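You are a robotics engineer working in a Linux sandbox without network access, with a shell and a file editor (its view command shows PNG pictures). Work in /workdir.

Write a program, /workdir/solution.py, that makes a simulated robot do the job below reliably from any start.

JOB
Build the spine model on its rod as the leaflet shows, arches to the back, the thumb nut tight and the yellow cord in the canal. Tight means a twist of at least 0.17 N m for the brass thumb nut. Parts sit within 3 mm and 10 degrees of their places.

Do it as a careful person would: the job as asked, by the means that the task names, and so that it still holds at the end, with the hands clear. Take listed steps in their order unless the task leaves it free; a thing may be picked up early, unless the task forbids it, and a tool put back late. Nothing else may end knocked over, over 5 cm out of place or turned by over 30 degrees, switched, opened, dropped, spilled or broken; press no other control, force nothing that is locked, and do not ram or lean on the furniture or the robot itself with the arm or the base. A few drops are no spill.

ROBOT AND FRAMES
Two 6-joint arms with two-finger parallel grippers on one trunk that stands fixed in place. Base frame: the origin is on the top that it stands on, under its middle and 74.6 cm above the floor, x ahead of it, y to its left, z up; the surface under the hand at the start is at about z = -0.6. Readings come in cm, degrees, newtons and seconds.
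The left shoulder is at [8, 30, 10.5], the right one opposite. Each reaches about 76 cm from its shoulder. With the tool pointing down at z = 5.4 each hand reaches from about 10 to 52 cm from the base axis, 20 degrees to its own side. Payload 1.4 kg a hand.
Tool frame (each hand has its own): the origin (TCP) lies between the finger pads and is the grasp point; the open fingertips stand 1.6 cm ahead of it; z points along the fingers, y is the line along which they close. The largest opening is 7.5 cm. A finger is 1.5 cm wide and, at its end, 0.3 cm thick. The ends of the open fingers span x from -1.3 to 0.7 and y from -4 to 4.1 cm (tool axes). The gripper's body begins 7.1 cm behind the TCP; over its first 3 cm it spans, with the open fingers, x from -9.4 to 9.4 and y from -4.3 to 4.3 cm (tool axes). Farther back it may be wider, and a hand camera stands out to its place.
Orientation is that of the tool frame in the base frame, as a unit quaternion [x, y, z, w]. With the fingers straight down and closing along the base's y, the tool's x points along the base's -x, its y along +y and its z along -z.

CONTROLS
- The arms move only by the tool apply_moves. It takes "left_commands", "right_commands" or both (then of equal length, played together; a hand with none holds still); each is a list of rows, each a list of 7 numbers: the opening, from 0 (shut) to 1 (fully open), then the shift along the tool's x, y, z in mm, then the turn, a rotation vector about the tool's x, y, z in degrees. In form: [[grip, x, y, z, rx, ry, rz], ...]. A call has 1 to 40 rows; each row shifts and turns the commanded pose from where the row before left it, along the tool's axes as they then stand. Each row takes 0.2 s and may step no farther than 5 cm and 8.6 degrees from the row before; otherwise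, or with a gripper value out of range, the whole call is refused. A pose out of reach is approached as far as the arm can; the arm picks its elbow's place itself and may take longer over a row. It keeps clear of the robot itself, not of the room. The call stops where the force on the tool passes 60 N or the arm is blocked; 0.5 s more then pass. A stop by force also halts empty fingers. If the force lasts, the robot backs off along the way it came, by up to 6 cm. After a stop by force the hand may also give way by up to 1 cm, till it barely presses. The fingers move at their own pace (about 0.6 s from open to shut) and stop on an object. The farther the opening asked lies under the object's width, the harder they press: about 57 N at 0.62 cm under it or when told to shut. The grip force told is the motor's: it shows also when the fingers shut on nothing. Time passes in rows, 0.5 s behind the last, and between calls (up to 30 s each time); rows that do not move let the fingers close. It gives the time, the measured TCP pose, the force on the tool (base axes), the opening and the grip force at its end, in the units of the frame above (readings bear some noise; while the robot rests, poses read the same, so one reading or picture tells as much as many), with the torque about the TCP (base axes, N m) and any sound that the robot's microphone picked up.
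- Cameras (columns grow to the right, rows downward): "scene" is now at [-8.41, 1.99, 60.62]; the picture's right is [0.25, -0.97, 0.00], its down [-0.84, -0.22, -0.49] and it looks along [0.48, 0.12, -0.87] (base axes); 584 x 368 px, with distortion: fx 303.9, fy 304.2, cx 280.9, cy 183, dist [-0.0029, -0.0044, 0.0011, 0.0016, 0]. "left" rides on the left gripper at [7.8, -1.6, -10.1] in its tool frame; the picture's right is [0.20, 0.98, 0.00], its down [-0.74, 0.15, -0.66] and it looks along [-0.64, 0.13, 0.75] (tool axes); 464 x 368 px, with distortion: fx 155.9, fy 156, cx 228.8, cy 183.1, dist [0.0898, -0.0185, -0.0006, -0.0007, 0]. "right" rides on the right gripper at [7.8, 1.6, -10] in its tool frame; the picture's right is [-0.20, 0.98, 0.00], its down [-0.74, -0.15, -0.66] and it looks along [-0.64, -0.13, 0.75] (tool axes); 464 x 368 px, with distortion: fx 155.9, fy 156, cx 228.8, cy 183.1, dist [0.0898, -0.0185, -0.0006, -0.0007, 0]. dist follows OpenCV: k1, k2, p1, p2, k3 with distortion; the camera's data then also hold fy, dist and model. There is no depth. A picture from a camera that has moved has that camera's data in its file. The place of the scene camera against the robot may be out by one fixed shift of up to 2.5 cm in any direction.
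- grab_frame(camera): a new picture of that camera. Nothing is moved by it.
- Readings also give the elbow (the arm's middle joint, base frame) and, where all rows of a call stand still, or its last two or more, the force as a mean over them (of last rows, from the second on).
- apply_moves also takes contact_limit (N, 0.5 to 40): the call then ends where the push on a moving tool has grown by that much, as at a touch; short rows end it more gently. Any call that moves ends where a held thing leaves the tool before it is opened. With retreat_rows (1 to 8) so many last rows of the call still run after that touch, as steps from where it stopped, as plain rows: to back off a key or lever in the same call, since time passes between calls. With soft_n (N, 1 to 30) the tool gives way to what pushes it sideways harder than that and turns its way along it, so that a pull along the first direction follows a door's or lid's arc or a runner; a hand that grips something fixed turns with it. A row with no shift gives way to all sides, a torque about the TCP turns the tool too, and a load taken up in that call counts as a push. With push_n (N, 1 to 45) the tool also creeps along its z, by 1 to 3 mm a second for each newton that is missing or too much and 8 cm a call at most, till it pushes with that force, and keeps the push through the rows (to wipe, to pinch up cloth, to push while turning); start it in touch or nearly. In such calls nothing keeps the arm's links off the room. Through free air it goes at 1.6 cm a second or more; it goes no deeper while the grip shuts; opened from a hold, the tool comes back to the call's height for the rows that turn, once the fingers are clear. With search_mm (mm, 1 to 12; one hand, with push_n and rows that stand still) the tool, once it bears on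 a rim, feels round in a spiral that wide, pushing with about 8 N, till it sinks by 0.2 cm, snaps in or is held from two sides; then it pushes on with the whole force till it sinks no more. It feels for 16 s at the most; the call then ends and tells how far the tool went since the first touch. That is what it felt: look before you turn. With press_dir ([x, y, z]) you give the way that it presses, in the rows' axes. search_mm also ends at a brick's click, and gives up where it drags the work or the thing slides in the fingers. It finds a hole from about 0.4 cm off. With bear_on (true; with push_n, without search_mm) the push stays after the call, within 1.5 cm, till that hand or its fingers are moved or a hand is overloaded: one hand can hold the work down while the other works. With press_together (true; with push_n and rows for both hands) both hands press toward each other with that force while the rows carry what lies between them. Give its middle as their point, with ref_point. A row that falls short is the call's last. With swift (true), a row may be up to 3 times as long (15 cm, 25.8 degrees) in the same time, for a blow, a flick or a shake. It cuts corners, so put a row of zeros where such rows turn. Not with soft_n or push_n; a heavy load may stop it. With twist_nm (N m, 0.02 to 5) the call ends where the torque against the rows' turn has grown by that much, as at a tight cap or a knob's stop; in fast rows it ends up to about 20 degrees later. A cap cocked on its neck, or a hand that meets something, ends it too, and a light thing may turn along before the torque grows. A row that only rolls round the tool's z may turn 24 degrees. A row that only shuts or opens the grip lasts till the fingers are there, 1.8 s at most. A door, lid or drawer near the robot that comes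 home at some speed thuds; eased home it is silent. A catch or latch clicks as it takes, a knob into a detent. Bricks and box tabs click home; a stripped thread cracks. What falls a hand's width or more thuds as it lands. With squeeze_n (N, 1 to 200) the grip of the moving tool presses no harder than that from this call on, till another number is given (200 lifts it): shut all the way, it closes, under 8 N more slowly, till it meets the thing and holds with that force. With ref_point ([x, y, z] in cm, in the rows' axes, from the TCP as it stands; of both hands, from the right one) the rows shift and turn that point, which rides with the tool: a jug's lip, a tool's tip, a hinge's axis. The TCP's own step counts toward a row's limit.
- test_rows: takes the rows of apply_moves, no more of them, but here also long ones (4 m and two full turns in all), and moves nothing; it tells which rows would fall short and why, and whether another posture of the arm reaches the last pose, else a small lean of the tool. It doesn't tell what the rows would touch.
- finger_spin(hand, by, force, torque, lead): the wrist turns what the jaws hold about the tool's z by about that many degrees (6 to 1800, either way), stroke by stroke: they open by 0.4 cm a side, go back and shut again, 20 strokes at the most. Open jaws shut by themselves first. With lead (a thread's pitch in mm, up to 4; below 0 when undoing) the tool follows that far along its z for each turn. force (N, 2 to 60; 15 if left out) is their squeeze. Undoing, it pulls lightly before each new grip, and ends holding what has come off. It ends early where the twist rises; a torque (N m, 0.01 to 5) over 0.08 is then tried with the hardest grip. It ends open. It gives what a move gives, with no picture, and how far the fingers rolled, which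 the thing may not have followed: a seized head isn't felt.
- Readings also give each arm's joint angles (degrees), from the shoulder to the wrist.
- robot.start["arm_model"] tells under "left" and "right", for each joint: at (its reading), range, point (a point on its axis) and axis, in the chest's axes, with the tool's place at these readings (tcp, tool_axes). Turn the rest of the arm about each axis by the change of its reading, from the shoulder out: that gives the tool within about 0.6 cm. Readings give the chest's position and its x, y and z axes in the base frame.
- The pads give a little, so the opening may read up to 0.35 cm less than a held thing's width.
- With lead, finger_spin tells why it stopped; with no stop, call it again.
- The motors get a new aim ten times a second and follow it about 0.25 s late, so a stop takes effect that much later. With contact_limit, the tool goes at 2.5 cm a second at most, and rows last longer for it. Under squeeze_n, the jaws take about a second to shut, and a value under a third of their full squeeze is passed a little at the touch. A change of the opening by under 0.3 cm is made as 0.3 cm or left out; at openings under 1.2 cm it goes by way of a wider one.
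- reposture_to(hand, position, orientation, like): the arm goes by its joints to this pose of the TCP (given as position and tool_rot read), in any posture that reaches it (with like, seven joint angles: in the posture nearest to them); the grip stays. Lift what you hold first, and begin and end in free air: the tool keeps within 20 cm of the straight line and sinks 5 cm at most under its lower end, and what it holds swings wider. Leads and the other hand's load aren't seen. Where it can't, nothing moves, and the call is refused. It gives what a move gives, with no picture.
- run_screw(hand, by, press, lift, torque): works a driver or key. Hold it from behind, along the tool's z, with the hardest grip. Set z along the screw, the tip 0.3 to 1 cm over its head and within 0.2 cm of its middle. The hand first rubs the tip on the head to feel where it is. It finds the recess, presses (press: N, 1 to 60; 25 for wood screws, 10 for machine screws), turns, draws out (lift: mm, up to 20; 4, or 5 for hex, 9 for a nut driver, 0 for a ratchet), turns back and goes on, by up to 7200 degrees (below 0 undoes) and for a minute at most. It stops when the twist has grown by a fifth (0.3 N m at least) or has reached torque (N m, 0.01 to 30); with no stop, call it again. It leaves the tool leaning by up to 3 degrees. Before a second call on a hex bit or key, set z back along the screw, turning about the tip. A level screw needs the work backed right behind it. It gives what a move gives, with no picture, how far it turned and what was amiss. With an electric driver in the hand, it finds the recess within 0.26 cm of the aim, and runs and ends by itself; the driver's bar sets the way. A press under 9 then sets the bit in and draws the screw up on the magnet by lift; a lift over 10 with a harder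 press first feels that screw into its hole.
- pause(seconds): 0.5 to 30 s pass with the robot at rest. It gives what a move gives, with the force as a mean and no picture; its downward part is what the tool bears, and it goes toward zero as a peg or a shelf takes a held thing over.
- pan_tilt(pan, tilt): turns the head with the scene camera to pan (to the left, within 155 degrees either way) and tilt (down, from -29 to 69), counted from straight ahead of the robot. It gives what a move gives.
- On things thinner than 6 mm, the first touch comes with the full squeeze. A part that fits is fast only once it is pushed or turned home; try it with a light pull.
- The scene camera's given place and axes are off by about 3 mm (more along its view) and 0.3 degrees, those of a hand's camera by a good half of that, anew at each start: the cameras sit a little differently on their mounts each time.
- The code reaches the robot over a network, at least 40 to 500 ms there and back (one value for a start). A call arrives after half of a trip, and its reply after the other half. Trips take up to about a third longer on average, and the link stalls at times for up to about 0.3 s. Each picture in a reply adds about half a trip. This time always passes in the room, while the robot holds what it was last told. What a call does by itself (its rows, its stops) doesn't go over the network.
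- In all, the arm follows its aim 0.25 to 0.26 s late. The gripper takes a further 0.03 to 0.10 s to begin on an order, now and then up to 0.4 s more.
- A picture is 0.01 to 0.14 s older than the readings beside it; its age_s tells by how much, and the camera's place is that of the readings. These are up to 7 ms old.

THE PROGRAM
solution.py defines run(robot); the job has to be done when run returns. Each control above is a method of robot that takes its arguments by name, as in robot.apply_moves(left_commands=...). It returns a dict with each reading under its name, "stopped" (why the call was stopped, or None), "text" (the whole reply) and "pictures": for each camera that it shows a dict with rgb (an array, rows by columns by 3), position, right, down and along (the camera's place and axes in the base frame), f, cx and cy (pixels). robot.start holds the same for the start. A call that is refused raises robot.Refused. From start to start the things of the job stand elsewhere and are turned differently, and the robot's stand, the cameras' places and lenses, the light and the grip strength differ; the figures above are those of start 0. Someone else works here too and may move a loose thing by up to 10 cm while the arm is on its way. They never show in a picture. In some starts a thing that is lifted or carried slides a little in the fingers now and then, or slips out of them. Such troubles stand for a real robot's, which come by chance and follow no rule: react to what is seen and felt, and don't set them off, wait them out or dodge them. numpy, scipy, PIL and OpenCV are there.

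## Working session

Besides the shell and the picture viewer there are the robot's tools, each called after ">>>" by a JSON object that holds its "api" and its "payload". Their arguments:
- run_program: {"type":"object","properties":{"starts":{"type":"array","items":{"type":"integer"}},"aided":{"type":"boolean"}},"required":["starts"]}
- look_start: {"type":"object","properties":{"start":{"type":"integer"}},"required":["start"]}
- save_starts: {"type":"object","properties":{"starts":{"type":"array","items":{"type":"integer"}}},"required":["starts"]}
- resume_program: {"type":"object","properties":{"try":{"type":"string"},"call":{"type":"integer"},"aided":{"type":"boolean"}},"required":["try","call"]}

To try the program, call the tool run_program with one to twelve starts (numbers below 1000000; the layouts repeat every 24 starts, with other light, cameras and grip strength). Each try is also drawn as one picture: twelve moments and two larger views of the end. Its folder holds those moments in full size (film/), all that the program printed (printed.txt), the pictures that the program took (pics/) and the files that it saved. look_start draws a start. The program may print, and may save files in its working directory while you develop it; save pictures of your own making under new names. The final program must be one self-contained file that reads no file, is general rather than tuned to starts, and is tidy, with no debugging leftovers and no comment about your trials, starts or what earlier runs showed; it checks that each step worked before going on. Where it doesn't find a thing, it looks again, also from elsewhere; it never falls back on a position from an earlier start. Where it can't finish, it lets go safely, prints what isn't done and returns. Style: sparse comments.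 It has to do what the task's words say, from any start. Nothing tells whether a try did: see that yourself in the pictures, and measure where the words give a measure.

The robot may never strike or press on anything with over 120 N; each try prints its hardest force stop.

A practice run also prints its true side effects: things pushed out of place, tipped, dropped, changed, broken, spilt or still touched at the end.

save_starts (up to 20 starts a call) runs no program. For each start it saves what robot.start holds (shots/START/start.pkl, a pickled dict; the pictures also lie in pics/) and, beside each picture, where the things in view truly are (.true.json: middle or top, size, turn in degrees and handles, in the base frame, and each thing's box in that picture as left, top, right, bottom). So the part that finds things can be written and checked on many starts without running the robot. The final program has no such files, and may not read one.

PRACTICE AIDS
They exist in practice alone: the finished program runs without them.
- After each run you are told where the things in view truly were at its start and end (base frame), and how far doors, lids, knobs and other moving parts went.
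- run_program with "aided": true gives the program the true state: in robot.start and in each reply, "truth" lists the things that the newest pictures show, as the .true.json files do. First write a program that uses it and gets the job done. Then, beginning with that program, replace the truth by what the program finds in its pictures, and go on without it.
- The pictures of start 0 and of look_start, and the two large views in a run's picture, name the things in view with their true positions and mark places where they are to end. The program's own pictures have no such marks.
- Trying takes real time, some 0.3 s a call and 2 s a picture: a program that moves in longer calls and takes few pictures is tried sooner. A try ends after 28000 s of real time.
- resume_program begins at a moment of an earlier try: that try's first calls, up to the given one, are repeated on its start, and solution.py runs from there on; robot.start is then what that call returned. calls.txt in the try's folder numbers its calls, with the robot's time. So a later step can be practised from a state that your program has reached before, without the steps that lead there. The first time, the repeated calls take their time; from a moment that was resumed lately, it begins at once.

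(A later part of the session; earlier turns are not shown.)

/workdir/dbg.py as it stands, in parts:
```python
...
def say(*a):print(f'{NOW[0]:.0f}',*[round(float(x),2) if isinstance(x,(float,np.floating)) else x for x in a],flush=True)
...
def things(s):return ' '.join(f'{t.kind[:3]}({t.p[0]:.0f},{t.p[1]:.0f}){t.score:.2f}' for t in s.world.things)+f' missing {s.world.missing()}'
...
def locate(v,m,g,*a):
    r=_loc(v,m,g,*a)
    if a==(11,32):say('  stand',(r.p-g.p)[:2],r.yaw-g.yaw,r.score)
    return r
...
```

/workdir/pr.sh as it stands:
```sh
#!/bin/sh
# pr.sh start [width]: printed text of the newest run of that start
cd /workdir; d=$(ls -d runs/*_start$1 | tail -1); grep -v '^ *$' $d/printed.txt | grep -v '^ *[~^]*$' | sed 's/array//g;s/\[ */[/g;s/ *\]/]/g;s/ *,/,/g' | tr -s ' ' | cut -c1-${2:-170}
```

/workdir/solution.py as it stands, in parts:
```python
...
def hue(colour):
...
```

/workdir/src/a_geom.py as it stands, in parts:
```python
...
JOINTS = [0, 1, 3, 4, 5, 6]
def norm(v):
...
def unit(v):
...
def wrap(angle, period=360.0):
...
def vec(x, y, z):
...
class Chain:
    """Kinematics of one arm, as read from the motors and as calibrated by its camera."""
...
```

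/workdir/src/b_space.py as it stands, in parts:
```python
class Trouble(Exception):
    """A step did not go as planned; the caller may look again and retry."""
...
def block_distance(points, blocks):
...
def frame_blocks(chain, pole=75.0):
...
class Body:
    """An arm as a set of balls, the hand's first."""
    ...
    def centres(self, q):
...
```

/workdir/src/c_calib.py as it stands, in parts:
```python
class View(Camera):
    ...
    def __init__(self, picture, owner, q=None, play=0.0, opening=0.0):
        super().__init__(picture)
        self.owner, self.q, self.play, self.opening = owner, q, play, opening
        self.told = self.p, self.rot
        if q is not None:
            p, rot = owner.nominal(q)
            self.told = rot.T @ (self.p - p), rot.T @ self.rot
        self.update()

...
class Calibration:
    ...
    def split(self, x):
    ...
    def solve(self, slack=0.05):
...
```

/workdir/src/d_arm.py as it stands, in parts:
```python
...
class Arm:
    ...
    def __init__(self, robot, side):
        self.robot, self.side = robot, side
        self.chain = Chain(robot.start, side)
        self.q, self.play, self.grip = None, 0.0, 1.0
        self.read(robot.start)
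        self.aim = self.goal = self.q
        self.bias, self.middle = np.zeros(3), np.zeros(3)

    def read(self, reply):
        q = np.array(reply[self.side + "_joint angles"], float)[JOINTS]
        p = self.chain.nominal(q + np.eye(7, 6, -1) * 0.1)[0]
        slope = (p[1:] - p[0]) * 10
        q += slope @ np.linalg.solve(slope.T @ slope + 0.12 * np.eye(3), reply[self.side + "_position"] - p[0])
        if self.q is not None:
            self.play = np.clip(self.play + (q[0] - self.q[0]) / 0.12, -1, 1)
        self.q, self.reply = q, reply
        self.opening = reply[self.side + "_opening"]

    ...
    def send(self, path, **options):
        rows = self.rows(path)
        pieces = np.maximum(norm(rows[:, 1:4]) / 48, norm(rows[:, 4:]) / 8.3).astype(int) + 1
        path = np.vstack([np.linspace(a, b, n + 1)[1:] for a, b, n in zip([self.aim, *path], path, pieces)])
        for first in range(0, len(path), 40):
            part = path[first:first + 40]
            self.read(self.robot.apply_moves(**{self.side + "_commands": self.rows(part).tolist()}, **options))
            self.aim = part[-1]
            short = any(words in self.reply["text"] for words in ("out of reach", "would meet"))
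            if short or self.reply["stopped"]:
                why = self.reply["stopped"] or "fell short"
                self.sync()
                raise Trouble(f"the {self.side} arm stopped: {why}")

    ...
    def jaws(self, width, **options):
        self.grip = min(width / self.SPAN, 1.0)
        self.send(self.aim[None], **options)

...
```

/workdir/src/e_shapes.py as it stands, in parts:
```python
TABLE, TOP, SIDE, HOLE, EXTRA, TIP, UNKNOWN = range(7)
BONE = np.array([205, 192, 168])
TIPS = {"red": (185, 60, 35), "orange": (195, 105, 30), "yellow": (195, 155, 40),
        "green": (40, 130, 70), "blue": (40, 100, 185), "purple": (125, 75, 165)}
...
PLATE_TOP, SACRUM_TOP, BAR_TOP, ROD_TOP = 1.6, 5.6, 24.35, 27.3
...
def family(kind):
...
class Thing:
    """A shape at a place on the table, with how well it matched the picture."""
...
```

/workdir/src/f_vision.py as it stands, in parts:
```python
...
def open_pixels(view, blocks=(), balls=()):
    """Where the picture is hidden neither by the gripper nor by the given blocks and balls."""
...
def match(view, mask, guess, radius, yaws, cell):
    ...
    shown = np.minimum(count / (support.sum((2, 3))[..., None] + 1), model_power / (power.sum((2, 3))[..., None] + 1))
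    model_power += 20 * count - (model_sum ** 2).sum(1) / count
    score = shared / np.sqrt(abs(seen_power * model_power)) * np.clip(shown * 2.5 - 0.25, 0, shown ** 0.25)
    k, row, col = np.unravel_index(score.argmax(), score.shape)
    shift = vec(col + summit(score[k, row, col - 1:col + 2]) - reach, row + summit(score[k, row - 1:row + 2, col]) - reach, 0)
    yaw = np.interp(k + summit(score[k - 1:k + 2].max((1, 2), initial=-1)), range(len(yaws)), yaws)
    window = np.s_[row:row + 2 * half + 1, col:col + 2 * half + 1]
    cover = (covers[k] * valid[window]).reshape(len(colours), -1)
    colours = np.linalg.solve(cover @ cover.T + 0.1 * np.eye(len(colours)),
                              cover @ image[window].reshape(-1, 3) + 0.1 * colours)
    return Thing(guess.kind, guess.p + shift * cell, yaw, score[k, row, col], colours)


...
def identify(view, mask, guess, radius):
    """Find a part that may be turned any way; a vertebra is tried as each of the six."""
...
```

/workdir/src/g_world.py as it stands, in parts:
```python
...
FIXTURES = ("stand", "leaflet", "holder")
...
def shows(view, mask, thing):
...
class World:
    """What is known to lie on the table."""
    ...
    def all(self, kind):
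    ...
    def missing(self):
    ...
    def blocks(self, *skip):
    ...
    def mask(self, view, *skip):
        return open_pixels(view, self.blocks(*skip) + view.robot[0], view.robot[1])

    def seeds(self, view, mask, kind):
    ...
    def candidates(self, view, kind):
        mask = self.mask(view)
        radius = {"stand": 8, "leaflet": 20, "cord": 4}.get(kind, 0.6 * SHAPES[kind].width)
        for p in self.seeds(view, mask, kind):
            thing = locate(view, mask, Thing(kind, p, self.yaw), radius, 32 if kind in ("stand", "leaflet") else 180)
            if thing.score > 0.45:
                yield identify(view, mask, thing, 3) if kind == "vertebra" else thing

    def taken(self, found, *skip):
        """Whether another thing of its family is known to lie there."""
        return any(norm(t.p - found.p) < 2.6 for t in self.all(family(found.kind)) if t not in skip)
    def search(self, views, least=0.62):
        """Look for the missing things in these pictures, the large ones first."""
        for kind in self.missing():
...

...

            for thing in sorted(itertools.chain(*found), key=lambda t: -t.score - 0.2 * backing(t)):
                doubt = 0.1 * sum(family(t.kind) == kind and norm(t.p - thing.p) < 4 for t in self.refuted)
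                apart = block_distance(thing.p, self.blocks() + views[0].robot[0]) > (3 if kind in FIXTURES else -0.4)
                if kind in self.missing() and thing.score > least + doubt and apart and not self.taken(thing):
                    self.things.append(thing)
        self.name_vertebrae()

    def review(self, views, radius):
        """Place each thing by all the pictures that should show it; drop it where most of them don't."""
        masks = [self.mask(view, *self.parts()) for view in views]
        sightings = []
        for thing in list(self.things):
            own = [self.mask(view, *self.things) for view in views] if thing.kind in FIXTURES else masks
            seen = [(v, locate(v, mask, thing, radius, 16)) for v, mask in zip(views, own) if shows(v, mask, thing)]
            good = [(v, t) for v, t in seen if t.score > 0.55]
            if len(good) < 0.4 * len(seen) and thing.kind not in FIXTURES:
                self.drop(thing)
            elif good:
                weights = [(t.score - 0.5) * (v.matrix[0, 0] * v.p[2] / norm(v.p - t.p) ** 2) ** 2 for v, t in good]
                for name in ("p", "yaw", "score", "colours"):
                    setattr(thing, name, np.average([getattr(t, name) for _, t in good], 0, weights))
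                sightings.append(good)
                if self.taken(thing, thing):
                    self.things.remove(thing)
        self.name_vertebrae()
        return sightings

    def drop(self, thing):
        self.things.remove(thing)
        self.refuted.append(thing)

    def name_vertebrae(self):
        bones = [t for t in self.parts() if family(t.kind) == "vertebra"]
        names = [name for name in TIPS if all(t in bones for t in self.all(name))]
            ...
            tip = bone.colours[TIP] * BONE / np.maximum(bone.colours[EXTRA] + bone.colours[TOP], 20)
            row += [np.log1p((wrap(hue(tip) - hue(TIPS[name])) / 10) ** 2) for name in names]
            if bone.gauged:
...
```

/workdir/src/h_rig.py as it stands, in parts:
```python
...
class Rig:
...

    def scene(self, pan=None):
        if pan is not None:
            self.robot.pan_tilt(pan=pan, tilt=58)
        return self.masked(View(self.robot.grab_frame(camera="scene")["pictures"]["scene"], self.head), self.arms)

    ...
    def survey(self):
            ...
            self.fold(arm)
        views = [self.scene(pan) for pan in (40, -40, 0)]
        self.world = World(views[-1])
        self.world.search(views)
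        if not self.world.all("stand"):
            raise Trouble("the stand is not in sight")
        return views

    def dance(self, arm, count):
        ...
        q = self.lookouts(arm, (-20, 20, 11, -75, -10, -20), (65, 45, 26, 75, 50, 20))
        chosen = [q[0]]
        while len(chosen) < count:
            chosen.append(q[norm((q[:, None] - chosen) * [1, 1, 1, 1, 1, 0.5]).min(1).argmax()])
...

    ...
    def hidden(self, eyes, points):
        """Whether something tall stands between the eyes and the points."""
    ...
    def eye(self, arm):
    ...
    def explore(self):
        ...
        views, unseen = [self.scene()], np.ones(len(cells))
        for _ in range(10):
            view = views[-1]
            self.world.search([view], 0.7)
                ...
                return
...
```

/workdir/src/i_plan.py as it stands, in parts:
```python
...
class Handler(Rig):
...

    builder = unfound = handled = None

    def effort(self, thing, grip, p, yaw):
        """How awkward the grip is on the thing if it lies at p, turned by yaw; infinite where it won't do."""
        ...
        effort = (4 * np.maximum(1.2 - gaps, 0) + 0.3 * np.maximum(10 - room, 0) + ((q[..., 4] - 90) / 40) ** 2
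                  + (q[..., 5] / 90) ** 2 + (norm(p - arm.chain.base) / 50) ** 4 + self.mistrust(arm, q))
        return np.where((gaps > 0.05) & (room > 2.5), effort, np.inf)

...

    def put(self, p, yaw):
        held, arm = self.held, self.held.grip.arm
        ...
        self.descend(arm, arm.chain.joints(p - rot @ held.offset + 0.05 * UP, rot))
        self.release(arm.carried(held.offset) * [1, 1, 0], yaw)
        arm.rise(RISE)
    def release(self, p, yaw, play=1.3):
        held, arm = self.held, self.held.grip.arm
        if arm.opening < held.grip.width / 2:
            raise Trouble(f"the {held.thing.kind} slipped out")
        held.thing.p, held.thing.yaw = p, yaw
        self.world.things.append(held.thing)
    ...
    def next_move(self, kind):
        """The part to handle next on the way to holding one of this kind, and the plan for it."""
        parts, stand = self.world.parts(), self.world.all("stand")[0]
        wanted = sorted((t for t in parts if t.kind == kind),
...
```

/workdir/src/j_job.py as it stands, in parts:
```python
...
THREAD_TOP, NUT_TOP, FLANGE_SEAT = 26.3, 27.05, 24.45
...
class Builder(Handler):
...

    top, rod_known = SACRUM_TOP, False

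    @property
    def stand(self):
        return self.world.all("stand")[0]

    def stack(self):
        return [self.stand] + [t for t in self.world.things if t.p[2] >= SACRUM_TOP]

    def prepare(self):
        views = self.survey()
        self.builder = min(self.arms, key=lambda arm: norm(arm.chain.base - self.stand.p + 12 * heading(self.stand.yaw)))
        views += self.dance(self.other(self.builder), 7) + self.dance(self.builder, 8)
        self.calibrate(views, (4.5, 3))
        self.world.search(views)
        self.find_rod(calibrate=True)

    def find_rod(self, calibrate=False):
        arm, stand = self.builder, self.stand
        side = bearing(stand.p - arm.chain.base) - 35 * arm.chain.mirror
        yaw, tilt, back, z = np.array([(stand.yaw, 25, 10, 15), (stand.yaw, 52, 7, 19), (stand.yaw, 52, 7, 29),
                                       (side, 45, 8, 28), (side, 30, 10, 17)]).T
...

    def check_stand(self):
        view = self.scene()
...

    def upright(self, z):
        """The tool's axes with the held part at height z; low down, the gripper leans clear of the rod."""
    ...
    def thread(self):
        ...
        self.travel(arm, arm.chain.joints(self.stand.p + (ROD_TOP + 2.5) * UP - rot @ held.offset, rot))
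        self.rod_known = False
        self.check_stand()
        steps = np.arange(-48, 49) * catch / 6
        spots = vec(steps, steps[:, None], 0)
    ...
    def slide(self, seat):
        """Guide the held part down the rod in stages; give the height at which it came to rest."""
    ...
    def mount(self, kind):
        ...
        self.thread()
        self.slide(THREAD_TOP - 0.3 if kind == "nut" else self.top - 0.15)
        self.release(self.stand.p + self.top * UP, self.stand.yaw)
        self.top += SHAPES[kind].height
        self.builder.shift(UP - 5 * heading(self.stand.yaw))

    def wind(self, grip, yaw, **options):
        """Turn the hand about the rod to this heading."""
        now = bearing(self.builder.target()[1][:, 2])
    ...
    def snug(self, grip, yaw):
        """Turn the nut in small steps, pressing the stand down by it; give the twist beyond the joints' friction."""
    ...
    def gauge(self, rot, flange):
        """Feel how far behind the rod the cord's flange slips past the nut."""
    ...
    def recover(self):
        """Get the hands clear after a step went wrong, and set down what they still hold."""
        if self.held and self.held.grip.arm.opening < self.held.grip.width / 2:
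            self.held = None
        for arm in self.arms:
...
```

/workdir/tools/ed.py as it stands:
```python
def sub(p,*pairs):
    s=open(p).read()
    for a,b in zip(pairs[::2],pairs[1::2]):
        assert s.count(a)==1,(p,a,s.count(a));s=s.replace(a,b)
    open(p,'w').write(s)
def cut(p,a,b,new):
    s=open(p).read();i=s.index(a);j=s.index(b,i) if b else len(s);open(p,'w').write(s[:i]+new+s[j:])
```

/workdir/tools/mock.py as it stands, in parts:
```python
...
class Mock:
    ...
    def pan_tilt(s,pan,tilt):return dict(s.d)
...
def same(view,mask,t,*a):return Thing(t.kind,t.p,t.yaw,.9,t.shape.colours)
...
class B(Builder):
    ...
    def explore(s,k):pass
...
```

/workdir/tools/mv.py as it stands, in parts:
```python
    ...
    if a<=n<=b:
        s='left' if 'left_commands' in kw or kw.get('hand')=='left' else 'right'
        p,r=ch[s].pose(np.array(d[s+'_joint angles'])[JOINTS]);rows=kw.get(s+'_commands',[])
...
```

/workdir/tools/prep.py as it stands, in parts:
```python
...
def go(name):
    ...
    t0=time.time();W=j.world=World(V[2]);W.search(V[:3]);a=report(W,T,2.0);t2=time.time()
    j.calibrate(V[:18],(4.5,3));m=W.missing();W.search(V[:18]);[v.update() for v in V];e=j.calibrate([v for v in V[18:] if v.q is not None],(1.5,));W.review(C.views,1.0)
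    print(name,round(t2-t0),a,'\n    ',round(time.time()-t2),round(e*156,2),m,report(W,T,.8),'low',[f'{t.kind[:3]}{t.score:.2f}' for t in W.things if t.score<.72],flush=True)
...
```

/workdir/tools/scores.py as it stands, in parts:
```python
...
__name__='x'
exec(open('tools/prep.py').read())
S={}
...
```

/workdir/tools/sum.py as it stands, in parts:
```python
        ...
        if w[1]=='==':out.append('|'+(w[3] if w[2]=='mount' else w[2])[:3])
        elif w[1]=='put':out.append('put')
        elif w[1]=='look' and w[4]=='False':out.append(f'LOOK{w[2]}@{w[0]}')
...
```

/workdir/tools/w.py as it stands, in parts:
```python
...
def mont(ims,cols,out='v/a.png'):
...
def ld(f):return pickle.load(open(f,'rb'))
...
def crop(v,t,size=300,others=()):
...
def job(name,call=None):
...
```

```bash
cd /workdir && cat > tools/moved.py <<'E'
# things that moved while no hand was at them
exec(open('tools/w.py').read())
for name in sys.argv[1:]:
    d=sorted(glob.glob(f'runs/*{name}'))[-1];D=ld(d+'/D.pkl');last={};out=[]
    H=np.array([[m[3]['clock'],*m[3][s+'_position']] for m in D['mov'] for s in('left','right') if s+'_position' in m[3]]);discs=[]
    for tt,L in D['truth']:
        for t in L:
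            c=np.array(t['centre']);n=t['name']
            if 'disc' in n:
                if not any(norm(c-x)<1 for x in discs):
                    discs.append(c);h=H[H[:,0]<=tt]
                    if tt>80 and norm(h[:,1:]-c).min()>5:out.append(f'disc new {c.round()}@{tt:.0f}')
                continue
            if n in last and norm(c-last[n][1])>1:
                h=H[(H[:,0]>=last[n][0])&(H[:,0]<=tt)]
                if not len(h) or max(norm(h[:,1:]-c).min(),norm(h[:,1:]-last[n][1]).min())>6:out.append(f'{n[:12]} {last[n][1].round()}->{c.round()}@{last[n][0]:.0f}-{tt:.0f}')
            last[n]=tt,c
    print(name,out)
E
python3 tools/moved.py 036_start58 036_start52 036_start53 036_start54 027_start49 027_start55 020_start27 020_start35 024_start28 019_start25 | cut -c1-400
```

```text
036_start58 []
036_start52 []
036_start53 ['spinal cord  [ 54. -14.   1.]->[54. -9.  0.]@299-326', 'spinal cord  [26. -0.  0.]->[37. 14. 22.]@1238-1282']
036_start54 ['green tipped [46. 36.  1.]->[50. 31.  1.]@162-186', 'spinal cord  [18. 10.  0.]->[39. 17. 22.]@1147-1180']
027_start49 []
027_start55 []
020_start27 []
020_start35 ['orange tippe [11. 14.  1.]->[15. 11.  1.]@228-264', 'orange tippe [15. 11.  1.]->[17. 10.  1.]@264-271']
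024_start28 []
019_start25 []
```

```bash
cd /workdir && ./pr.sh 54 150 | awk '$1>150 && $1<200'; ./pr.sh 35 150 | awk '$1>222 && $1<290' | grep -v hover; ./pr.sh 53 150 | awk '$1>290 && $1<330' | grep -v hover; tail -c 1500 runs/036_start54/printed.txt | tr -s ' ' | tail -5
```

```text
152 put [17. 7.] 75.0
162 look 26 disc True [57.32 16.04] [0.1 -0.11] -53.44 0.88 (([57.6, 16.2, -0.1]), -142.0, 0)
170 pick disc left 0 25 open 4.35 off [-0.1 0. -0.1]
180 put [31. 45.5] 30.0
186 look 27 disc True [52.03 -1.64] [0.11 0.16] 12.74 0.92 (([52.2, -1.8, -0.1]), -78.0, 0)
194 pick disc left 0 50 open 4.32 off [-0.1 0. -0.2]
197 stand [-0.2 -0.04] -0.01 0.92
199 hover 1 at [0.02 0.09 27.71] err [-0.07 -0.07 -0.01] bias [-0.06 -0.05 -0.01]
228 look 28 disc True [36.61 -29.82] [0.15 0.] -95.48 0.96 (([37.2, -29.9, -0.1]), -5.0, 0)
236 pick disc right 0 50 open 4.33 off [-0.08 -0. -0.07]
244 in [0.06 -0.06 26.48]
251 seat [0.11 0.07 9.04] 9.0 [0.3, 0.0, 2.4]
253 == mount orange call 144
264 look 29 orange False [16.28 13.28] [3.49 -1.77] -140.68 0.84 (([15.3, 11.4, 0.8]), 130.0, 0)
271 look 30 orange False [18.51 11.88] [2.23 -1.4] -135.91 0.86 (([17.2, 10.2, 0.8]), 133.0, 0)
273 look 31 orange True [18.55 11.89] [0.04 0.01] -136.57 0.89 (([17.2, 10.2, 0.8]), 133.0, 0)
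280 pick orange left 180 0 open 4.85 off [0.01 0. -0.02]
289 put [17. 10.5] 75.0
299 look 42 disc True [49.34 -14.14] [0.03 -0.1] 64.5 0.8 (([50.2, -14.3, -0.1]), -24.0, 0)
307 pick disc right 90 25 open 3.03 off [0.12 -0. 0.]
314 put [24. 0.] 300.0
326 look 43 disc True [24.35 0.24] [0.31 0.1] 299.41 0.9 (([25., 0.1, -0.1]), 30.0, 0)
 
```

```bash
cd /workdir && grep -h -B1 "would meet" runs/0[23]*/printed.txt | cut -c1-330; cat > /tmp/a.py <<'E'
exec(open('tools/w.py').read())
def parts(ch,q,op):
    b=Body(ch,op);c,r,n=b.centres(q),b.radii,len(b.tool);F=frame_blocks(ch)
    g=np.array([block_distance(c[:-3],[f])-r[:-3] for f in F]);s=norm(c[:n,None]-c[None,-6:])-r[:n,None]-r[-6:]-.5
    return round(g.min(),1),np.unravel_index(g.argmin(),g.shape),round(s.min(),1),np.unravel_index(s.argmin(),s.shape)
low=[]
for d in sorted(glob.glob('runs/0[23]*')):
    if not os.path.exists(d+'/D.pkl'):continue
    ns=[int(l.split()[2]) for l in open(d+'/printed.txt') if 'would meet' in l and '!!' in l];D=ld(d+'/D.pkl');ch={s:Chain(D['start'],s) for s in('left','right')}
    for n,k,kw,r in D['mov']:
        if k!='apply_moves':continue
        s='left' if 'left_commands' in kw else 'right';q=np.array(r[s+'_joint angles'])[JOINTS];x=parts(ch[s],q,r[s+'_opening'])
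        if n in ns:print(d,n,s,q,r[s+'_position'],r[s+'_opening'],str(x).replace('np.int64','').replace('np.float64',''),len(kw[s+'_commands']),kw[s+'_commands'][-1])
        elif min(x[0],x[2])<1.6:low.append((min(x[0],x[2]),str(x).replace('np.int64','').replace('np.float64',''),str(q.round()),r[s+'_position']))
for l in sorted(low)[:24:2]:print(*l)
E
python3 /tmp/a.py
```

```text
590  look 41 disc True [ 15.11 -36.04] [-0.28 -0.02] 41.94 0.95 (array([ 15.8, -36. ,  -0.1]), 131.0, 0)
591   !! 345 None ["right hand out of reach, approached as far as the arm can: row 2 (row 2: the arm would meet the robot's body; short by 0.9 cm and 1.0 degrees)"]
--
232  pick red left 180 -20 open 4.86 off [-0.08  0.   -0.04]
239   !! 121 None ["left hand out of reach, approached as far as the arm can: row 3 (row 3: the arm would meet the robot's body; short by 0.5 cm and 0.0 degrees)"]
--
512  look 58 disc True [11.82 13.72] [-0.11 -0.09] -20.85 0.92 (array([12.7, 13.7, -0.1]), -111.0, 0)
516   !! 275 None ["left hand out of reach, approached as far as the arm can: row 3 (row 3: the arm would meet the robot's body; short by 0.6 cm and 0.0 degrees)"]
runs/020_start35 345 right [  2.  -15.4 138.9  69.1 100.9 -38. ] [16.49, -35.43, 5.53] 5.59 ((1.5), ((2), (11)), (3.1), ((30), (5))) 2 [0.7533333333333333, 25.1533755306286, 8.78066684833455, 6.880100936361343, -0.43558056520455546, 2.55724951262935, 1.4561932227656704]
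runs/036_start52 121 left [-107.8  -24.1  148.6   50.5   73.1  108.3] [8.87, 49.95, 3.78] 4.86 ((3.6), ((3), (15)), (8.4), ((26), (5))) 3 [0.0, -2.4836880021622347, -0.23574809231306987, 7.628348231153458, -0.006782213632041284, -0.00486143690309508, -0.052154362827941725]
runs/036_start53 275 left [108.  -29.2 154.   48.8 141.4  85.8] [11.23, 12.86, 3.37] 5.64 ((2.5), ((3), (7)), (7.0), ((26), (5))) 3 [0.7533333333333333, 6.2567069541661455, 0.5115369038273745, 4.894594782778977, -0.00953443582881648, 0.0013928864766601505, 0.0312508172201514]
-0.8 ((-0.8), ((0), (30)), (11.5), ((26), (0))) [ 80.   9. 125.  59. 136. 109.] [18.85, 7.8, 2.05]
-0.7 ((-0.7), ((0), (30)), (11.8), ((26), (0))) [ 80.  10. 127.  56. 136. 109.] [18.93, 7.82, 0.78]
0.2 ((0.2), ((3), (30)), (10.1), ((26), (5))) [ 57. -28. 163.   0. 108.  18.] [22.83, -11.63, 0.73]
0.3 ((0.3), ((2), (30)), (0.5), ((30), (5))) [ 60.   2. 133.  66.  89.   4.] [11.58, 19.2, 2.96]
0.3 ((0.3), ((3), (0)), (0.7), ((30), (5))) [ 61.   3. 134.  62.  89.   5.] [11.51, 19.15, 1.73]
0.3 ((0.3), ((3), (30)), (10.0), ((26), (5))) [ 57. -25. 165.  -4. 109.  18.] [22.92, -11.56, -0.23]
0.6 ((0.6), ((0), (3)), (12.7), ((26), (0))) [ 77.   0. 128.  48.  88.  60.] [7.12, -5.38, 2.26]
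1.0 ((1.0), ((2), (32)), (10.0), ((26), (5))) [-31. -30. 165.  -6. 100.  11.] [27.36, -45.35, 1.93]
1.1 ((1.1), ((1), (30)), (10.6), ((26), (0))) [ 80.   5. 121.  68. 136. 109.] [18.94, 7.81, 5.6]
1.1 ((1.1), ((2), (32)), (11.0), ((26), (5))) [-18. -25. 165. -19.  86.  -7.] [33.94, 38.83, 3.21]
1.2 ((1.2), ((1), (30)), (10.6), ((26), (0))) [ 80.   5. 121.  68. 136. 108.] [18.97, 8.11, 5.56]
1.2 ((1.2), ((2), (30)), (4.5), ((30), (5))) [ 40. -18. 148.  53.  89.  28.] [13.31, -20.64, 0.76]
```

```bash
cd /workdir && cat > /tmp/e.py <<'E'
import sys;sys.path.insert(0,'tools')
from ed import *
sub('src/g_world.py','''            if len(good) < 0.4 * len(seen) and thing.kind not in FIXTURES:
                self.drop(thing)
''','''            if len(good) <= 0.39 * len(seen) and thing.kind not in FIXTURES:
                (self.drop if seen else self.things.remove)(thing)
''','''    def drop(self''','''    def track(self, view):
        """Follow the parts that this picture shows to have been moved."""
        mask = self.mask(view, *self.parts())
        for thing in self.parts():
            if shows(view, mask, thing) and locate(view, mask, thing, 1.5, 16).score < 0.5:
                found = locate(view, self.mask(view, thing), thing, 11)
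                if found.score > 0.7 and not self.taken(found, thing):
                    thing.p, thing.yaw = found.p, found.yaw

    def drop(self''')
sub('src/h_rig.py','''        views = [self.scene(pan) for pan in (40, -40, 0)]
        self.world = World(views[-1])
        self.world.search(views)
        if not''','''        views = [self.scene(pan) for pan in (40, -40, 0)]
        self.world = World(views[-1])
        self.world.search(views)
        if set(FIXTURES) & set(self.world.missing()):
            views += [self.scene(*way) for way in ((20, 45), (-20, 66), (5, 58))]
            self.world.search(views, 0.55)
        if not''','def scene(self, pan=None)','def scene(self, pan=None, tilt=58)','pan=pan, tilt=58','pan=pan, tilt=tilt',
'''        chosen = [q[0]]
        while len(chosen) < count:''','''        chosen = list(q[:1])
        while len(chosen) < min(count, len(q)):''')
sub('src/i_plan.py','''(norm(p - arm.chain.base) / 50) ** 4 + self''','''(q[..., 0] / 95) ** 8 + (norm(p - arm.chain.base) / 50) ** 4 + self''',
'''        for _ in range(10):
            at_hand''','''        for _ in range(12):
            self.refresh()
            at_hand''',
'''        parts, stand = self.world.parts(), self.world.all("stand")[0]''','''        parts, stand = self.world.parts(), self.stand''',
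'''    def effort(self''','''    @property
    def stand(self):
        return self.world.all("stand")[0]

    def stack(self):
        return [self.stand] + [t for t in self.world.things if t.p[2] >= SACRUM_TOP]

    def refresh(self):
        """Check in a picture of the scene whether a part or the stand has been moved."""
        view = self.scene()
        self.world.track(view)
        found = locate(view, self.world.mask(view, self.stand), self.stand, 11, 32)
        if found.score > 0.65 and (norm(found.p - self.stand.p) > 1.2 or abs(found.yaw - self.stand.yaw) > 5):
            for thing in self.stack():
                thing.p[:2], thing.yaw = found.p[:2], found.yaw
            self.rod_known = False
            raise Trouble("the stand has moved")

    def effort(self''','builder = unfound = handled = None\n','builder = unfound = handled = None\n    rod_known = False\n')
cut('src/j_job.py','    top, rod_known','    def prepare','    top = SACRUM_TOP\n\n')
cut('src/j_job.py','    def check_stand','    def upright','')
sub('src/j_job.py','''        self.world.search(views)
        self.find_rod(calibrate=True)
''','''        self.find_rod(calibrate=True)
        self.world.search(self.calibration.views)
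''','''        self.rod_known = False
        self.check_stand()''','''        self.rod_known = False
        self.refresh()''','''        self.check_stand()
        self.find_rod()''','''        self.refresh()
        self.find_rod()''',
'''        self.slide(THREAD_TOP - 0.3 if kind == "nut" else self.top - 0.15)
''','''        try:
            self.slide(THREAD_TOP - 0.3 if kind == "nut" else self.top - 0.15)
        except Trouble:
            if self.holding():
                raise
            print(f"The {kind} slipped down the rod by itself.")
''','''        if self.held and self.held.grip.arm.opening < self.held.grip.width / 2:
''','''        if self.held and not self.holding():
''')
sub('src/i_plan.py','''        self.release(arm.carried''','''        if not self.holding():
            raise Trouble(f"the {held.thing.kind} slipped out")
        self.release(arm.carried''','''        if arm.opening < held.grip.width / 2:
            raise Trouble(f"the {held.thing.kind} slipped out")
''','','''    def put(self''','''    def holding(self):
        arm = self.held.grip.arm
        return arm.opening > self.held.grip.least / 2 and not arm.lost

    def put(self''')
sub('src/d_arm.py','''        self.opening = reply''','''        self.lost |= "left the tool" in (reply.get("stopped") or "")
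        self.opening = reply''','self.q, self.play, self.grip = None, 0.0, 1.0','self.q, self.play, self.grip, self.lost = None, 0.0, 1.0, False',
'''        self.grip = min(width / self.SPAN, 1.0)
''','''        self.grip, self.lost = min(width / self.SPAN, 1.0), False
''')
sub('dbg.py',"if a==(11,32):say(","if a==(11,):say('  track',g.kind,g.p[:2],r.p[:2],r.score)\n    if a==(11,32) and r.score>.6 and (norm(r.p-g.p)>.8 or abs(r.yaw-g.yaw)>2):say(")
sub('tools/sum.py',"        elif w[1]=='put'","        elif w[1]=='track':out.append(f'TRACK{w[2][:3]}{w[-1]}')\n        elif w[1]=='put'")
sub('tools/prep.py','m=W.missing();W.search(V[:18]);','','W.review(C.views,1.0)','W.review(C.views,1.0);m=W.missing();W.search(C.views)')
E
python3 /tmp/e.py; ./mk.sh dbg.py; OMP_NUM_THREADS=1 OPENBLAS_NUM_THREADS=1 python3 tools/prep.py 036_start58 036_start52 036_start53 036_start54 027_start49 027_start55 020_start27 020_start35
```

```text
036_start58 24 [] 
     32 0.14 ['vertebra'] [] low []
036_start52 21 ['yaw orange 12', 'MISS blue[57. 69.]', 'off yellow 2.1', 'off leaflet 2.7'] 
     35 0.15 ['vertebra'] ['MISS blue[57. 69.]', 'off leaflet 1.0'] low []
036_start54 18 ['MISS yellow[16. 60.]', 'off leaflet 2.3'] 
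     44 0.12 ['vertebra'] ['NAME red->yellow', 'MISS yellow[16. 60.]', 'FALSE red[43. 26.]0.66'] low ['red0.66']
036_start53 21 ['off orange 2.1', 'off yellow 2.5', 'off leaflet 2.6'] 
     45 0.13 ['vertebra', 'disc'] [] low ['pur0.67', 'cor0.68']
027_start49 22 [] 
     14 0.15 [] [] low []
027_start55 22 ['MISS collar[ 61. -58.]'] 
     30 0.16 ['disc', 'nut', 'collar'] [] low ['blu0.71']
020_start35 24 ['MISS disc[ 16. -36.]'] 
     16 0.13 ['disc'] [] low []
020_start27 21 ['NAME red->orange', 'NAME orange->red'] 
     57 0.13 ['vertebra', 'disc'] ['off leaflet 0.8'] low ['gre0.70']
```

```bash
cd /workdir && cat > /tmp/a.py <<'E'
__name__='x'
exec(open('tools/prep.py').read())
ims=[]
def hu(b):return round(float(hue(b.colours[TIP] * BONE / np.maximum(b.colours[EXTRA] + b.colours[TOP], 20))))
j=job('036_start54');W=j.world;print([(t.kind,t.p[:2].round()) for t in W.things if t.kind in(*TIPS,'stand')]);W.things.remove(W.all('yellow')[0]) if W.all('yellow') else 0
for i,v in enumerate(j.V[:23]):
    for t in W.candidates(v,'vertebra'):
        if t.score>.55:print(i,t.kind,t.p,round(t.score,2),hu(t));ims.append(crop(v,t,220))
j=job('020_start27');W=j.world
for v in j.V[:3]:
    for k in('red','orange'):
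        t=identify(v,W.mask(v,*W.parts()),W.all(k)[0],3)
        if t.score>.5:print(k,t.kind,round(t.score,2),hu(t),t.colours[TIP]);ims.append(crop(v,t,220))
mont(ims[:12],6)
E
python3 /tmp/a.py 2>&1 | tail -20
```

```text
[('stand', array([36., 17.])), ('green', array([48., 36.])), ('purple', array([21., 49.])), ('orange', array([30., 35.])), ('red', array([43., 50.])), ('blue', array([45., 60.]))]
2 purple [14.59 57.95  0.  ] 0.58 -77
5 yellow [ 66.75 -30.45   0.  ] 0.59 40
7 purple [ 40.97 -40.08   0.  ] 0.56 32
7 yellow [ 27.22 -38.84   0.  ] 0.56 36
15 red [42.74 25.54  0.  ] 0.66 15
18 orange [54.75 37.29  0.  ] 0.59 36
19 red [54.8  31.43  0.  ] 0.57 39
red red 0.86 10 [144.8   72.87  56.77]
orange red 0.82 9 [185.  60.  35.]
orange red 0.76 9 [184.98  59.98  34.98]
red red 0.86 10 [151.02  67.8   50.29]
orange orange 0.83 30 [194.3  147.34  98.65]
```

View /workdir/v/a.png

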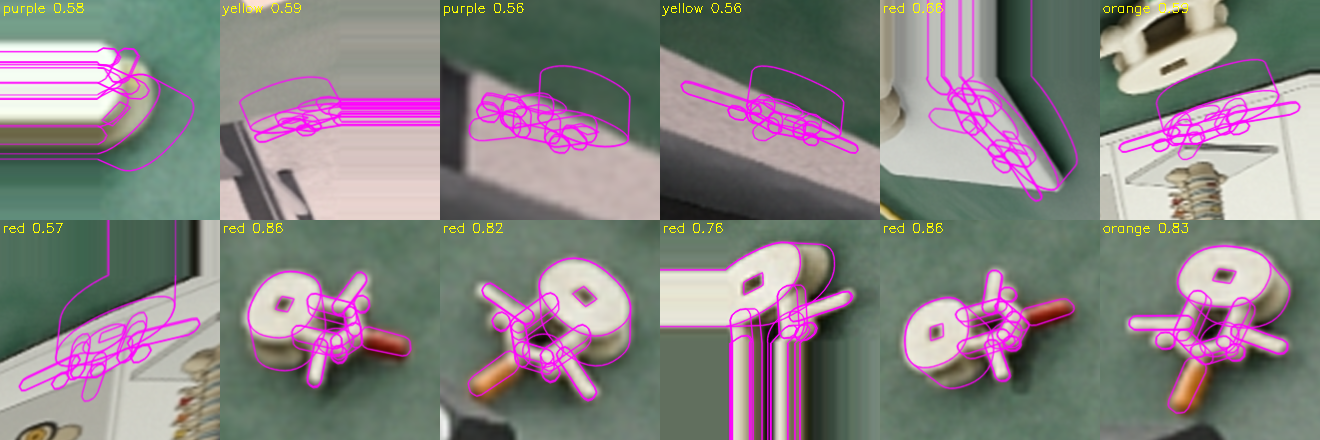

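```bash
cd /workdir && cat > /tmp/e.py <<'E'
import sys;sys.path.insert(0,'tools')
from ed import *
sub('src/f_vision.py','''    colours = np.linalg.solve(cover @ cover.T + 0.1 * np.eye(len(colours)),
                              cover @ image[window].reshape(-1, 3) + 0.1 * colours)''','''    unseen = np.where(np.arange(len(colours))[:, None] == TIP, BONE, colours)
    colours = np.linalg.solve(cover @ cover.T + 0.1 * np.eye(len(colours)),
                              cover @ image[window].reshape(-1, 3) + 0.1 * unseen)''')
cut('src/g_world.py','''                doubt = 0.1''','''    def track(''','''                doubt = 0.1 * sum(family(t.kind) == kind and norm(t.p - thing.p) < 4 for t in self.refuted)
                apart = block_distance(thing.p, self.blocks() + views[0].robot[0]) > (3 if kind in FIXTURES else -0.4)
                if kind in self.missing() and thing.score > least + doubt and apart and not self.taken(thing):
                    good, shown = self.sightings(views, thing, 2)
                    if len(good) >= 0.4 * shown or kind in FIXTURES:
                        self.things.append(thing)
        self.name_vertebrae()

    def sightings(self, views, thing, radius):
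        """The good fits of a thing in the pictures that should show it, and the number of these pictures."""
        masks = [self.mask(view, *(self.things if thing.kind in FIXTURES else self.parts())) for view in views]
        fits = [(v, locate(v, mask, thing, radius, 16)) for v, mask in zip(views, masks) if shows(v, mask, thing)]
        return [(view, fit) for view, fit in fits if fit.score > 0.55], len(fits)

    def review(self, views, radius):
        """Place each thing by all the pictures that should show it; drop a part where most of them don't."""
        sightings = []
        for thing in list(self.things):
            good, shown = self.sightings(views, thing, radius)
            if len(good) <= 0.39 * shown and thing.kind not in FIXTURES:
                self.things.remove(thing)
            elif good:
                weights = [(t.score - 0.5) * (v.matrix[0, 0] * v.p[2] / norm(v.p - t.p) ** 2) ** 2 for v, t in good]
                for name in ("p", "yaw", "score", "colours"):
                    setattr(thing, name, np.average([getattr(t, name) for _, t in good], 0, weights))
                sightings.append(good)
                if self.taken(thing, thing):
                    self.things.remove(thing)
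        self.name_vertebrae()
        return sightings

''')
sub('src/g_world.py','''            if thing.score > 0.45:
                yield identify(view, mask, thing, 3) if kind == "vertebra" else thing
''','''            if thing.score > 0.45:
                thing = identify(view, mask, thing, 3) if kind == "vertebra" else thing
                thing.score -= max(0.55 - unit(view.p - thing.p)[2], 0)
                yield thing
''','''            row += [np.log1p((wrap(hue(tip) - hue(TIPS[name])) / 10) ** 2) for name in names]''','''            trust = min(np.ptp(tip) / 25, 1) * np.clip(4 * bone.score - 2, 0.2, 1)
            row += [trust * np.log1p((wrap(hue(tip) - hue(TIPS[name])) / 10) ** 2) for name in names]''',
'''        return open_pixels(view, self.blocks(*skip) + view.robot[0], view.robot[1])
''','''        blocks = self.blocks(*skip) + view.robot[0]
        if not np.array_equal(blocks, view.hidden[0]):
            view.hidden = blocks, open_pixels(view, blocks, view.robot[1])
        return view.hidden[1]
''')
sub('src/c_calib.py','''        self.told = self.p, self.rot
''','''        self.told = self.p, self.rot
        self.robot = self.hidden = [], []
''')
E
python3 /tmp/e.py; ./mk.sh dbg.py; OMP_NUM_THREADS=1 OPENBLAS_NUM_THREADS=1 python3 tools/prep.py 036_start58 036_start52 036_start53 036_start54 027_start49 027_start55 020_start27 020_start35; cat tools/mock.py
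```

```text
036_start52 19 ['yaw orange 12', 'MISS yellow[17. 68.]', 'MISS blue[57. 69.]', 'off leaflet 2.6'] 
     38 0.14 ['vertebra'] ['NAME orange->yellow', 'MISS yellow[17. 68.]', 'MISS blue[57. 69.]', 'off leaflet 1.0'] low ['yel0.67']
036_start58 23 [] 
     35 0.14 ['vertebra'] [] low []
036_start54 22 ['MISS yellow[16. 60.]', 'off leaflet 2.3'] 
     48 0.12 ['vertebra'] ['MISS yellow[16. 60.]'] low []
036_start53 24 ['off orange 2.1', 'off yellow 2.5', 'off leaflet 2.6'] 
     49 0.13 ['vertebra', 'disc'] [] low ['pur0.66', 'cor0.68', 'ora0.62']
027_start49 21 [] 
     12 0.15 [] [] low []
027_start55 21 ['MISS collar[ 61. -58.]'] 
     27 0.16 ['disc', 'collar'] ['MISS collar[ 61. -58.]', 'FALSE collar[35. -2.]0.66'] low ['blu0.71', 'col0.66']
020_start35 25 ['MISS disc[ 16. -36.]'] 
     18 0.13 ['disc'] [] low []
020_start27 22 [] 
     61 0.13 ['vertebra', 'disc'] ['off leaflet 0.8'] low ['gre0.65']
import sys;sys.path.insert(0,'tools')
import w;from w import *
class Mock:
    class Refused(Exception):pass
    def __init__(s,st):
        s.start=st;s.ch={k:Chain(st,k) for k in('left','right')};s.d=dict(st);s.d['text']='';s.q={k:np.array(st[k+'_joint angles'],float)[JOINTS] for k in s.ch};s.P={k:s.ch[k].nominal(s.q[k]) for k in s.ch};s.calls=0;s.width=0;s.tw=0
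    def out(s,k):
        a=s.ch[k].nominal_joints(*s.P[k]);q=s.q[k]=np.clip(s.q[k],a-Arm.FRICTION,a+Arm.FRICTION);s.d[k+'_joint angles']=np.insert(q,2,0);s.d[k+'_position']=s.ch[k].nominal(q)[0];return dict(s.d)
    def apply_moves(s,**kw):
        for k in s.ch:
            for r in kw.get(k+'_commands',[]):
                assert norm(r[1:4])<50 and norm(r[4:])<8.6 and 0<=r[0]<=1,r
                p,R=s.P[k];s.P[k]=p+R@r[1:4]/10,R@from_rotvec(r[4:]);s.d[k+'_opening']=r[0]*7.5 or s.width;s.d['clock']+=.2;s.out(k)
        s.d['clock']+=.8;s.calls+=1;s.tw+='twist_nm' in kw;return dict(s.d,stopped='the torque grew' if 'twist_nm' in kw and s.tw>=10 else None)
    def reposture_to(s,hand,position,orientation):s.P[hand]=np.array(position),Rotation.from_quat(orientation).as_matrix();s.d['clock']+=.8;s.calls+=1;return s.out(hand)
    def pan_tilt(s,pan,tilt):return dict(s.d)
    def grab_frame(s,camera):return s.start
def same(view,mask,t,*a):return Thing(t.kind,t.p,t.yaw,.9,t.shape.colours)
w.locate=same;w.rod_place=lambda v,p,*a:(LOG.append(f'rod{len(v)}'),p)[1];World.search=World.review=World.name_vertebrae=lambda *a:[]
LOG=[]
class B(Builder):
    def survey(s):
        for a in s.arms:s.fold(a)
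        W=s.world=World.__new__(World);W.middle,W.yaw,T=s.layout;W.things=[Thing(*t) for t in T];W.refuted=[]
        for k in W.missing():
            if k not in FIXTURES:
                k=next(c for c in TIPS if not W.all(c)) if k=='vertebra' else k;s.builder=s.arms[0];t=Thing(k,vec(20,-10,0));sp,c=s.free_spots(t);t.p=sp[c[:,0].argmin(),0];W.things.append(t)
        return []
    def calibrate(s,*a):return 0
    def explore(s,k):pass
    def pick(s,t,g):s.robot.width=g.width;LOG.append(f'{t.kind[:2]}{g.arm.side[0].upper()}{g.tilt}'+('*%.0f'%g.cost)*int(g.cost>abs(g.tilt)/40+.1) if (g.twist,g.tilt) not in((0,50),(0,55)) or g.arm is not s.builder else '.');super().pick(t,g)
    def recover(s):raise RuntimeError
def one(n,layout=None):
    m=Mock(ld(f'shots/{n%24}/start.pkl'));job=B(m);job.layout=layout or ld('v/layouts.pkl')[n];LOG.clear();t0=time.time()
    try:
        job.prepare()
        for k in ORDER:
            try:job.mount(k)
            except Trouble as e:
                LOG.append(f'<<{k}: {e}>>');job.held=None;job.world.things=[t for t in job.world.things if t.kind!=k or k=='disc'];job.world.things.append(Thing(k,job.stand.p+job.top*UP,job.stand.yaw));job.top+=SHAPES[k].height
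        m.width=2.3;job.tighten();job.lay_cord();job.park(job.builder)
    except Trouble as e:LOG.append(f'<<{e}>>')
    print(n,job.builder.side[0],round(m.d['clock']),m.calls,round(time.time()-t0),' '.join(LOG).replace(' .','.'),flush=True);return job
if __name__=='__main__':
    for n in map(int,sys.argv[1:]):one(n)
```

```bash
cd /workdir && cat > /tmp/e.py <<'E'
import sys;sys.path.insert(0,'tools')
from ed import *
sub('tools/mock.py','w.locate=same;','w.locate=w.identify=same;','    def explore(s,k):pass\n','    def explore(s):pass\n    def snug(s,*a):super().snug(*a);return .3\n    def gauge(s,*a):return 2.4\n',
"    def pan_tilt(s","    def pause(s,seconds):return dict(s.d)\n    def pan_tilt(s",'[Thing(*t) for t in T]','[same(0,0,Thing(*t)) for t in T]','t=Thing(k,vec(20,-10,0))','t=same(0,0,Thing(k,vec(20,-10,0)))')
E
python3 /tmp/e.py; export OMP_NUM_THREADS=1 OPENBLAS_NUM_THREADS=1; (python3 tools/mock.py 4 10 16 18 2 12 > /tmp/m1 2>&1 & python3 tools/mock.py 20 22 14 7 23 15 > /tmp/m2 2>&1; wait); cat /tmp/m1 /tmp/m2 | cut -c1-260
```

```text
4 l 816 421 16 rod5 diL0. reL0.. orL-20... diL0. grL-20.. blL51*4.. puL-20... rod5 coL0 coL-20
10 l 854 451 16 rod5 diR36*2. reL0. diR0. orL0.. yeL0.. grL25 grL0. diL-35*4... puL-20... rod5 coR0 coL-8
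16 l 788 401 11 rod5 coL0 diL12.. diR25. orR-20...... blL25 blL0..... rod5 coL-20
18 r 836 431 11 rod5 coR0 diR0. reL0.. orL0.. yeL0. diR0. grL25.... puL0... rod5 coR-20
2 r 787 401 10 rod5. reL0.. orR0. diR25. yeL-20..... diR0.... rod5 coR-20 coR-8
12 l 833 435 18 rod4. reL0. diL0. orL0. diL0. yeL0. diR12. grL0.... puL-20... rod4 coR44*4 coL-8
20 r 811 417 14 rod5 coR0.. diR0. orL0.. yeL-20... diR0. blL0.. puL0*2... rod5 coR-8
22 l 945 481 19 rod5.. diR0. orR0. diR0. yeL25 yeL0.. grL-20*2. diR-20. blL0 blL0. diR0. puL0... rod5 coR0 coL-8
14 r 818 425 12 rod5 diR0. reL0. diR25. orR-20. diR0... grR25.. blL0..... rod5 coR0 coR-20
7 r 840 431 12 rod5 diR25. reL0.. orL0. diR0. yeL0. diR-20. grL25.... puL0... rod5 coR-8
23 l 899 455 15 rod5 diR44*2. reL0. diR0. orL0... diR25. grR25.. blL25 blL0.. puL-20... rod5 coR0 coL-8
15 r 827 419 12 rod5. reL0. diR0... yeL0.. grL25.. blL0.. puL0... rod5 coR-20*4 coR-8
```

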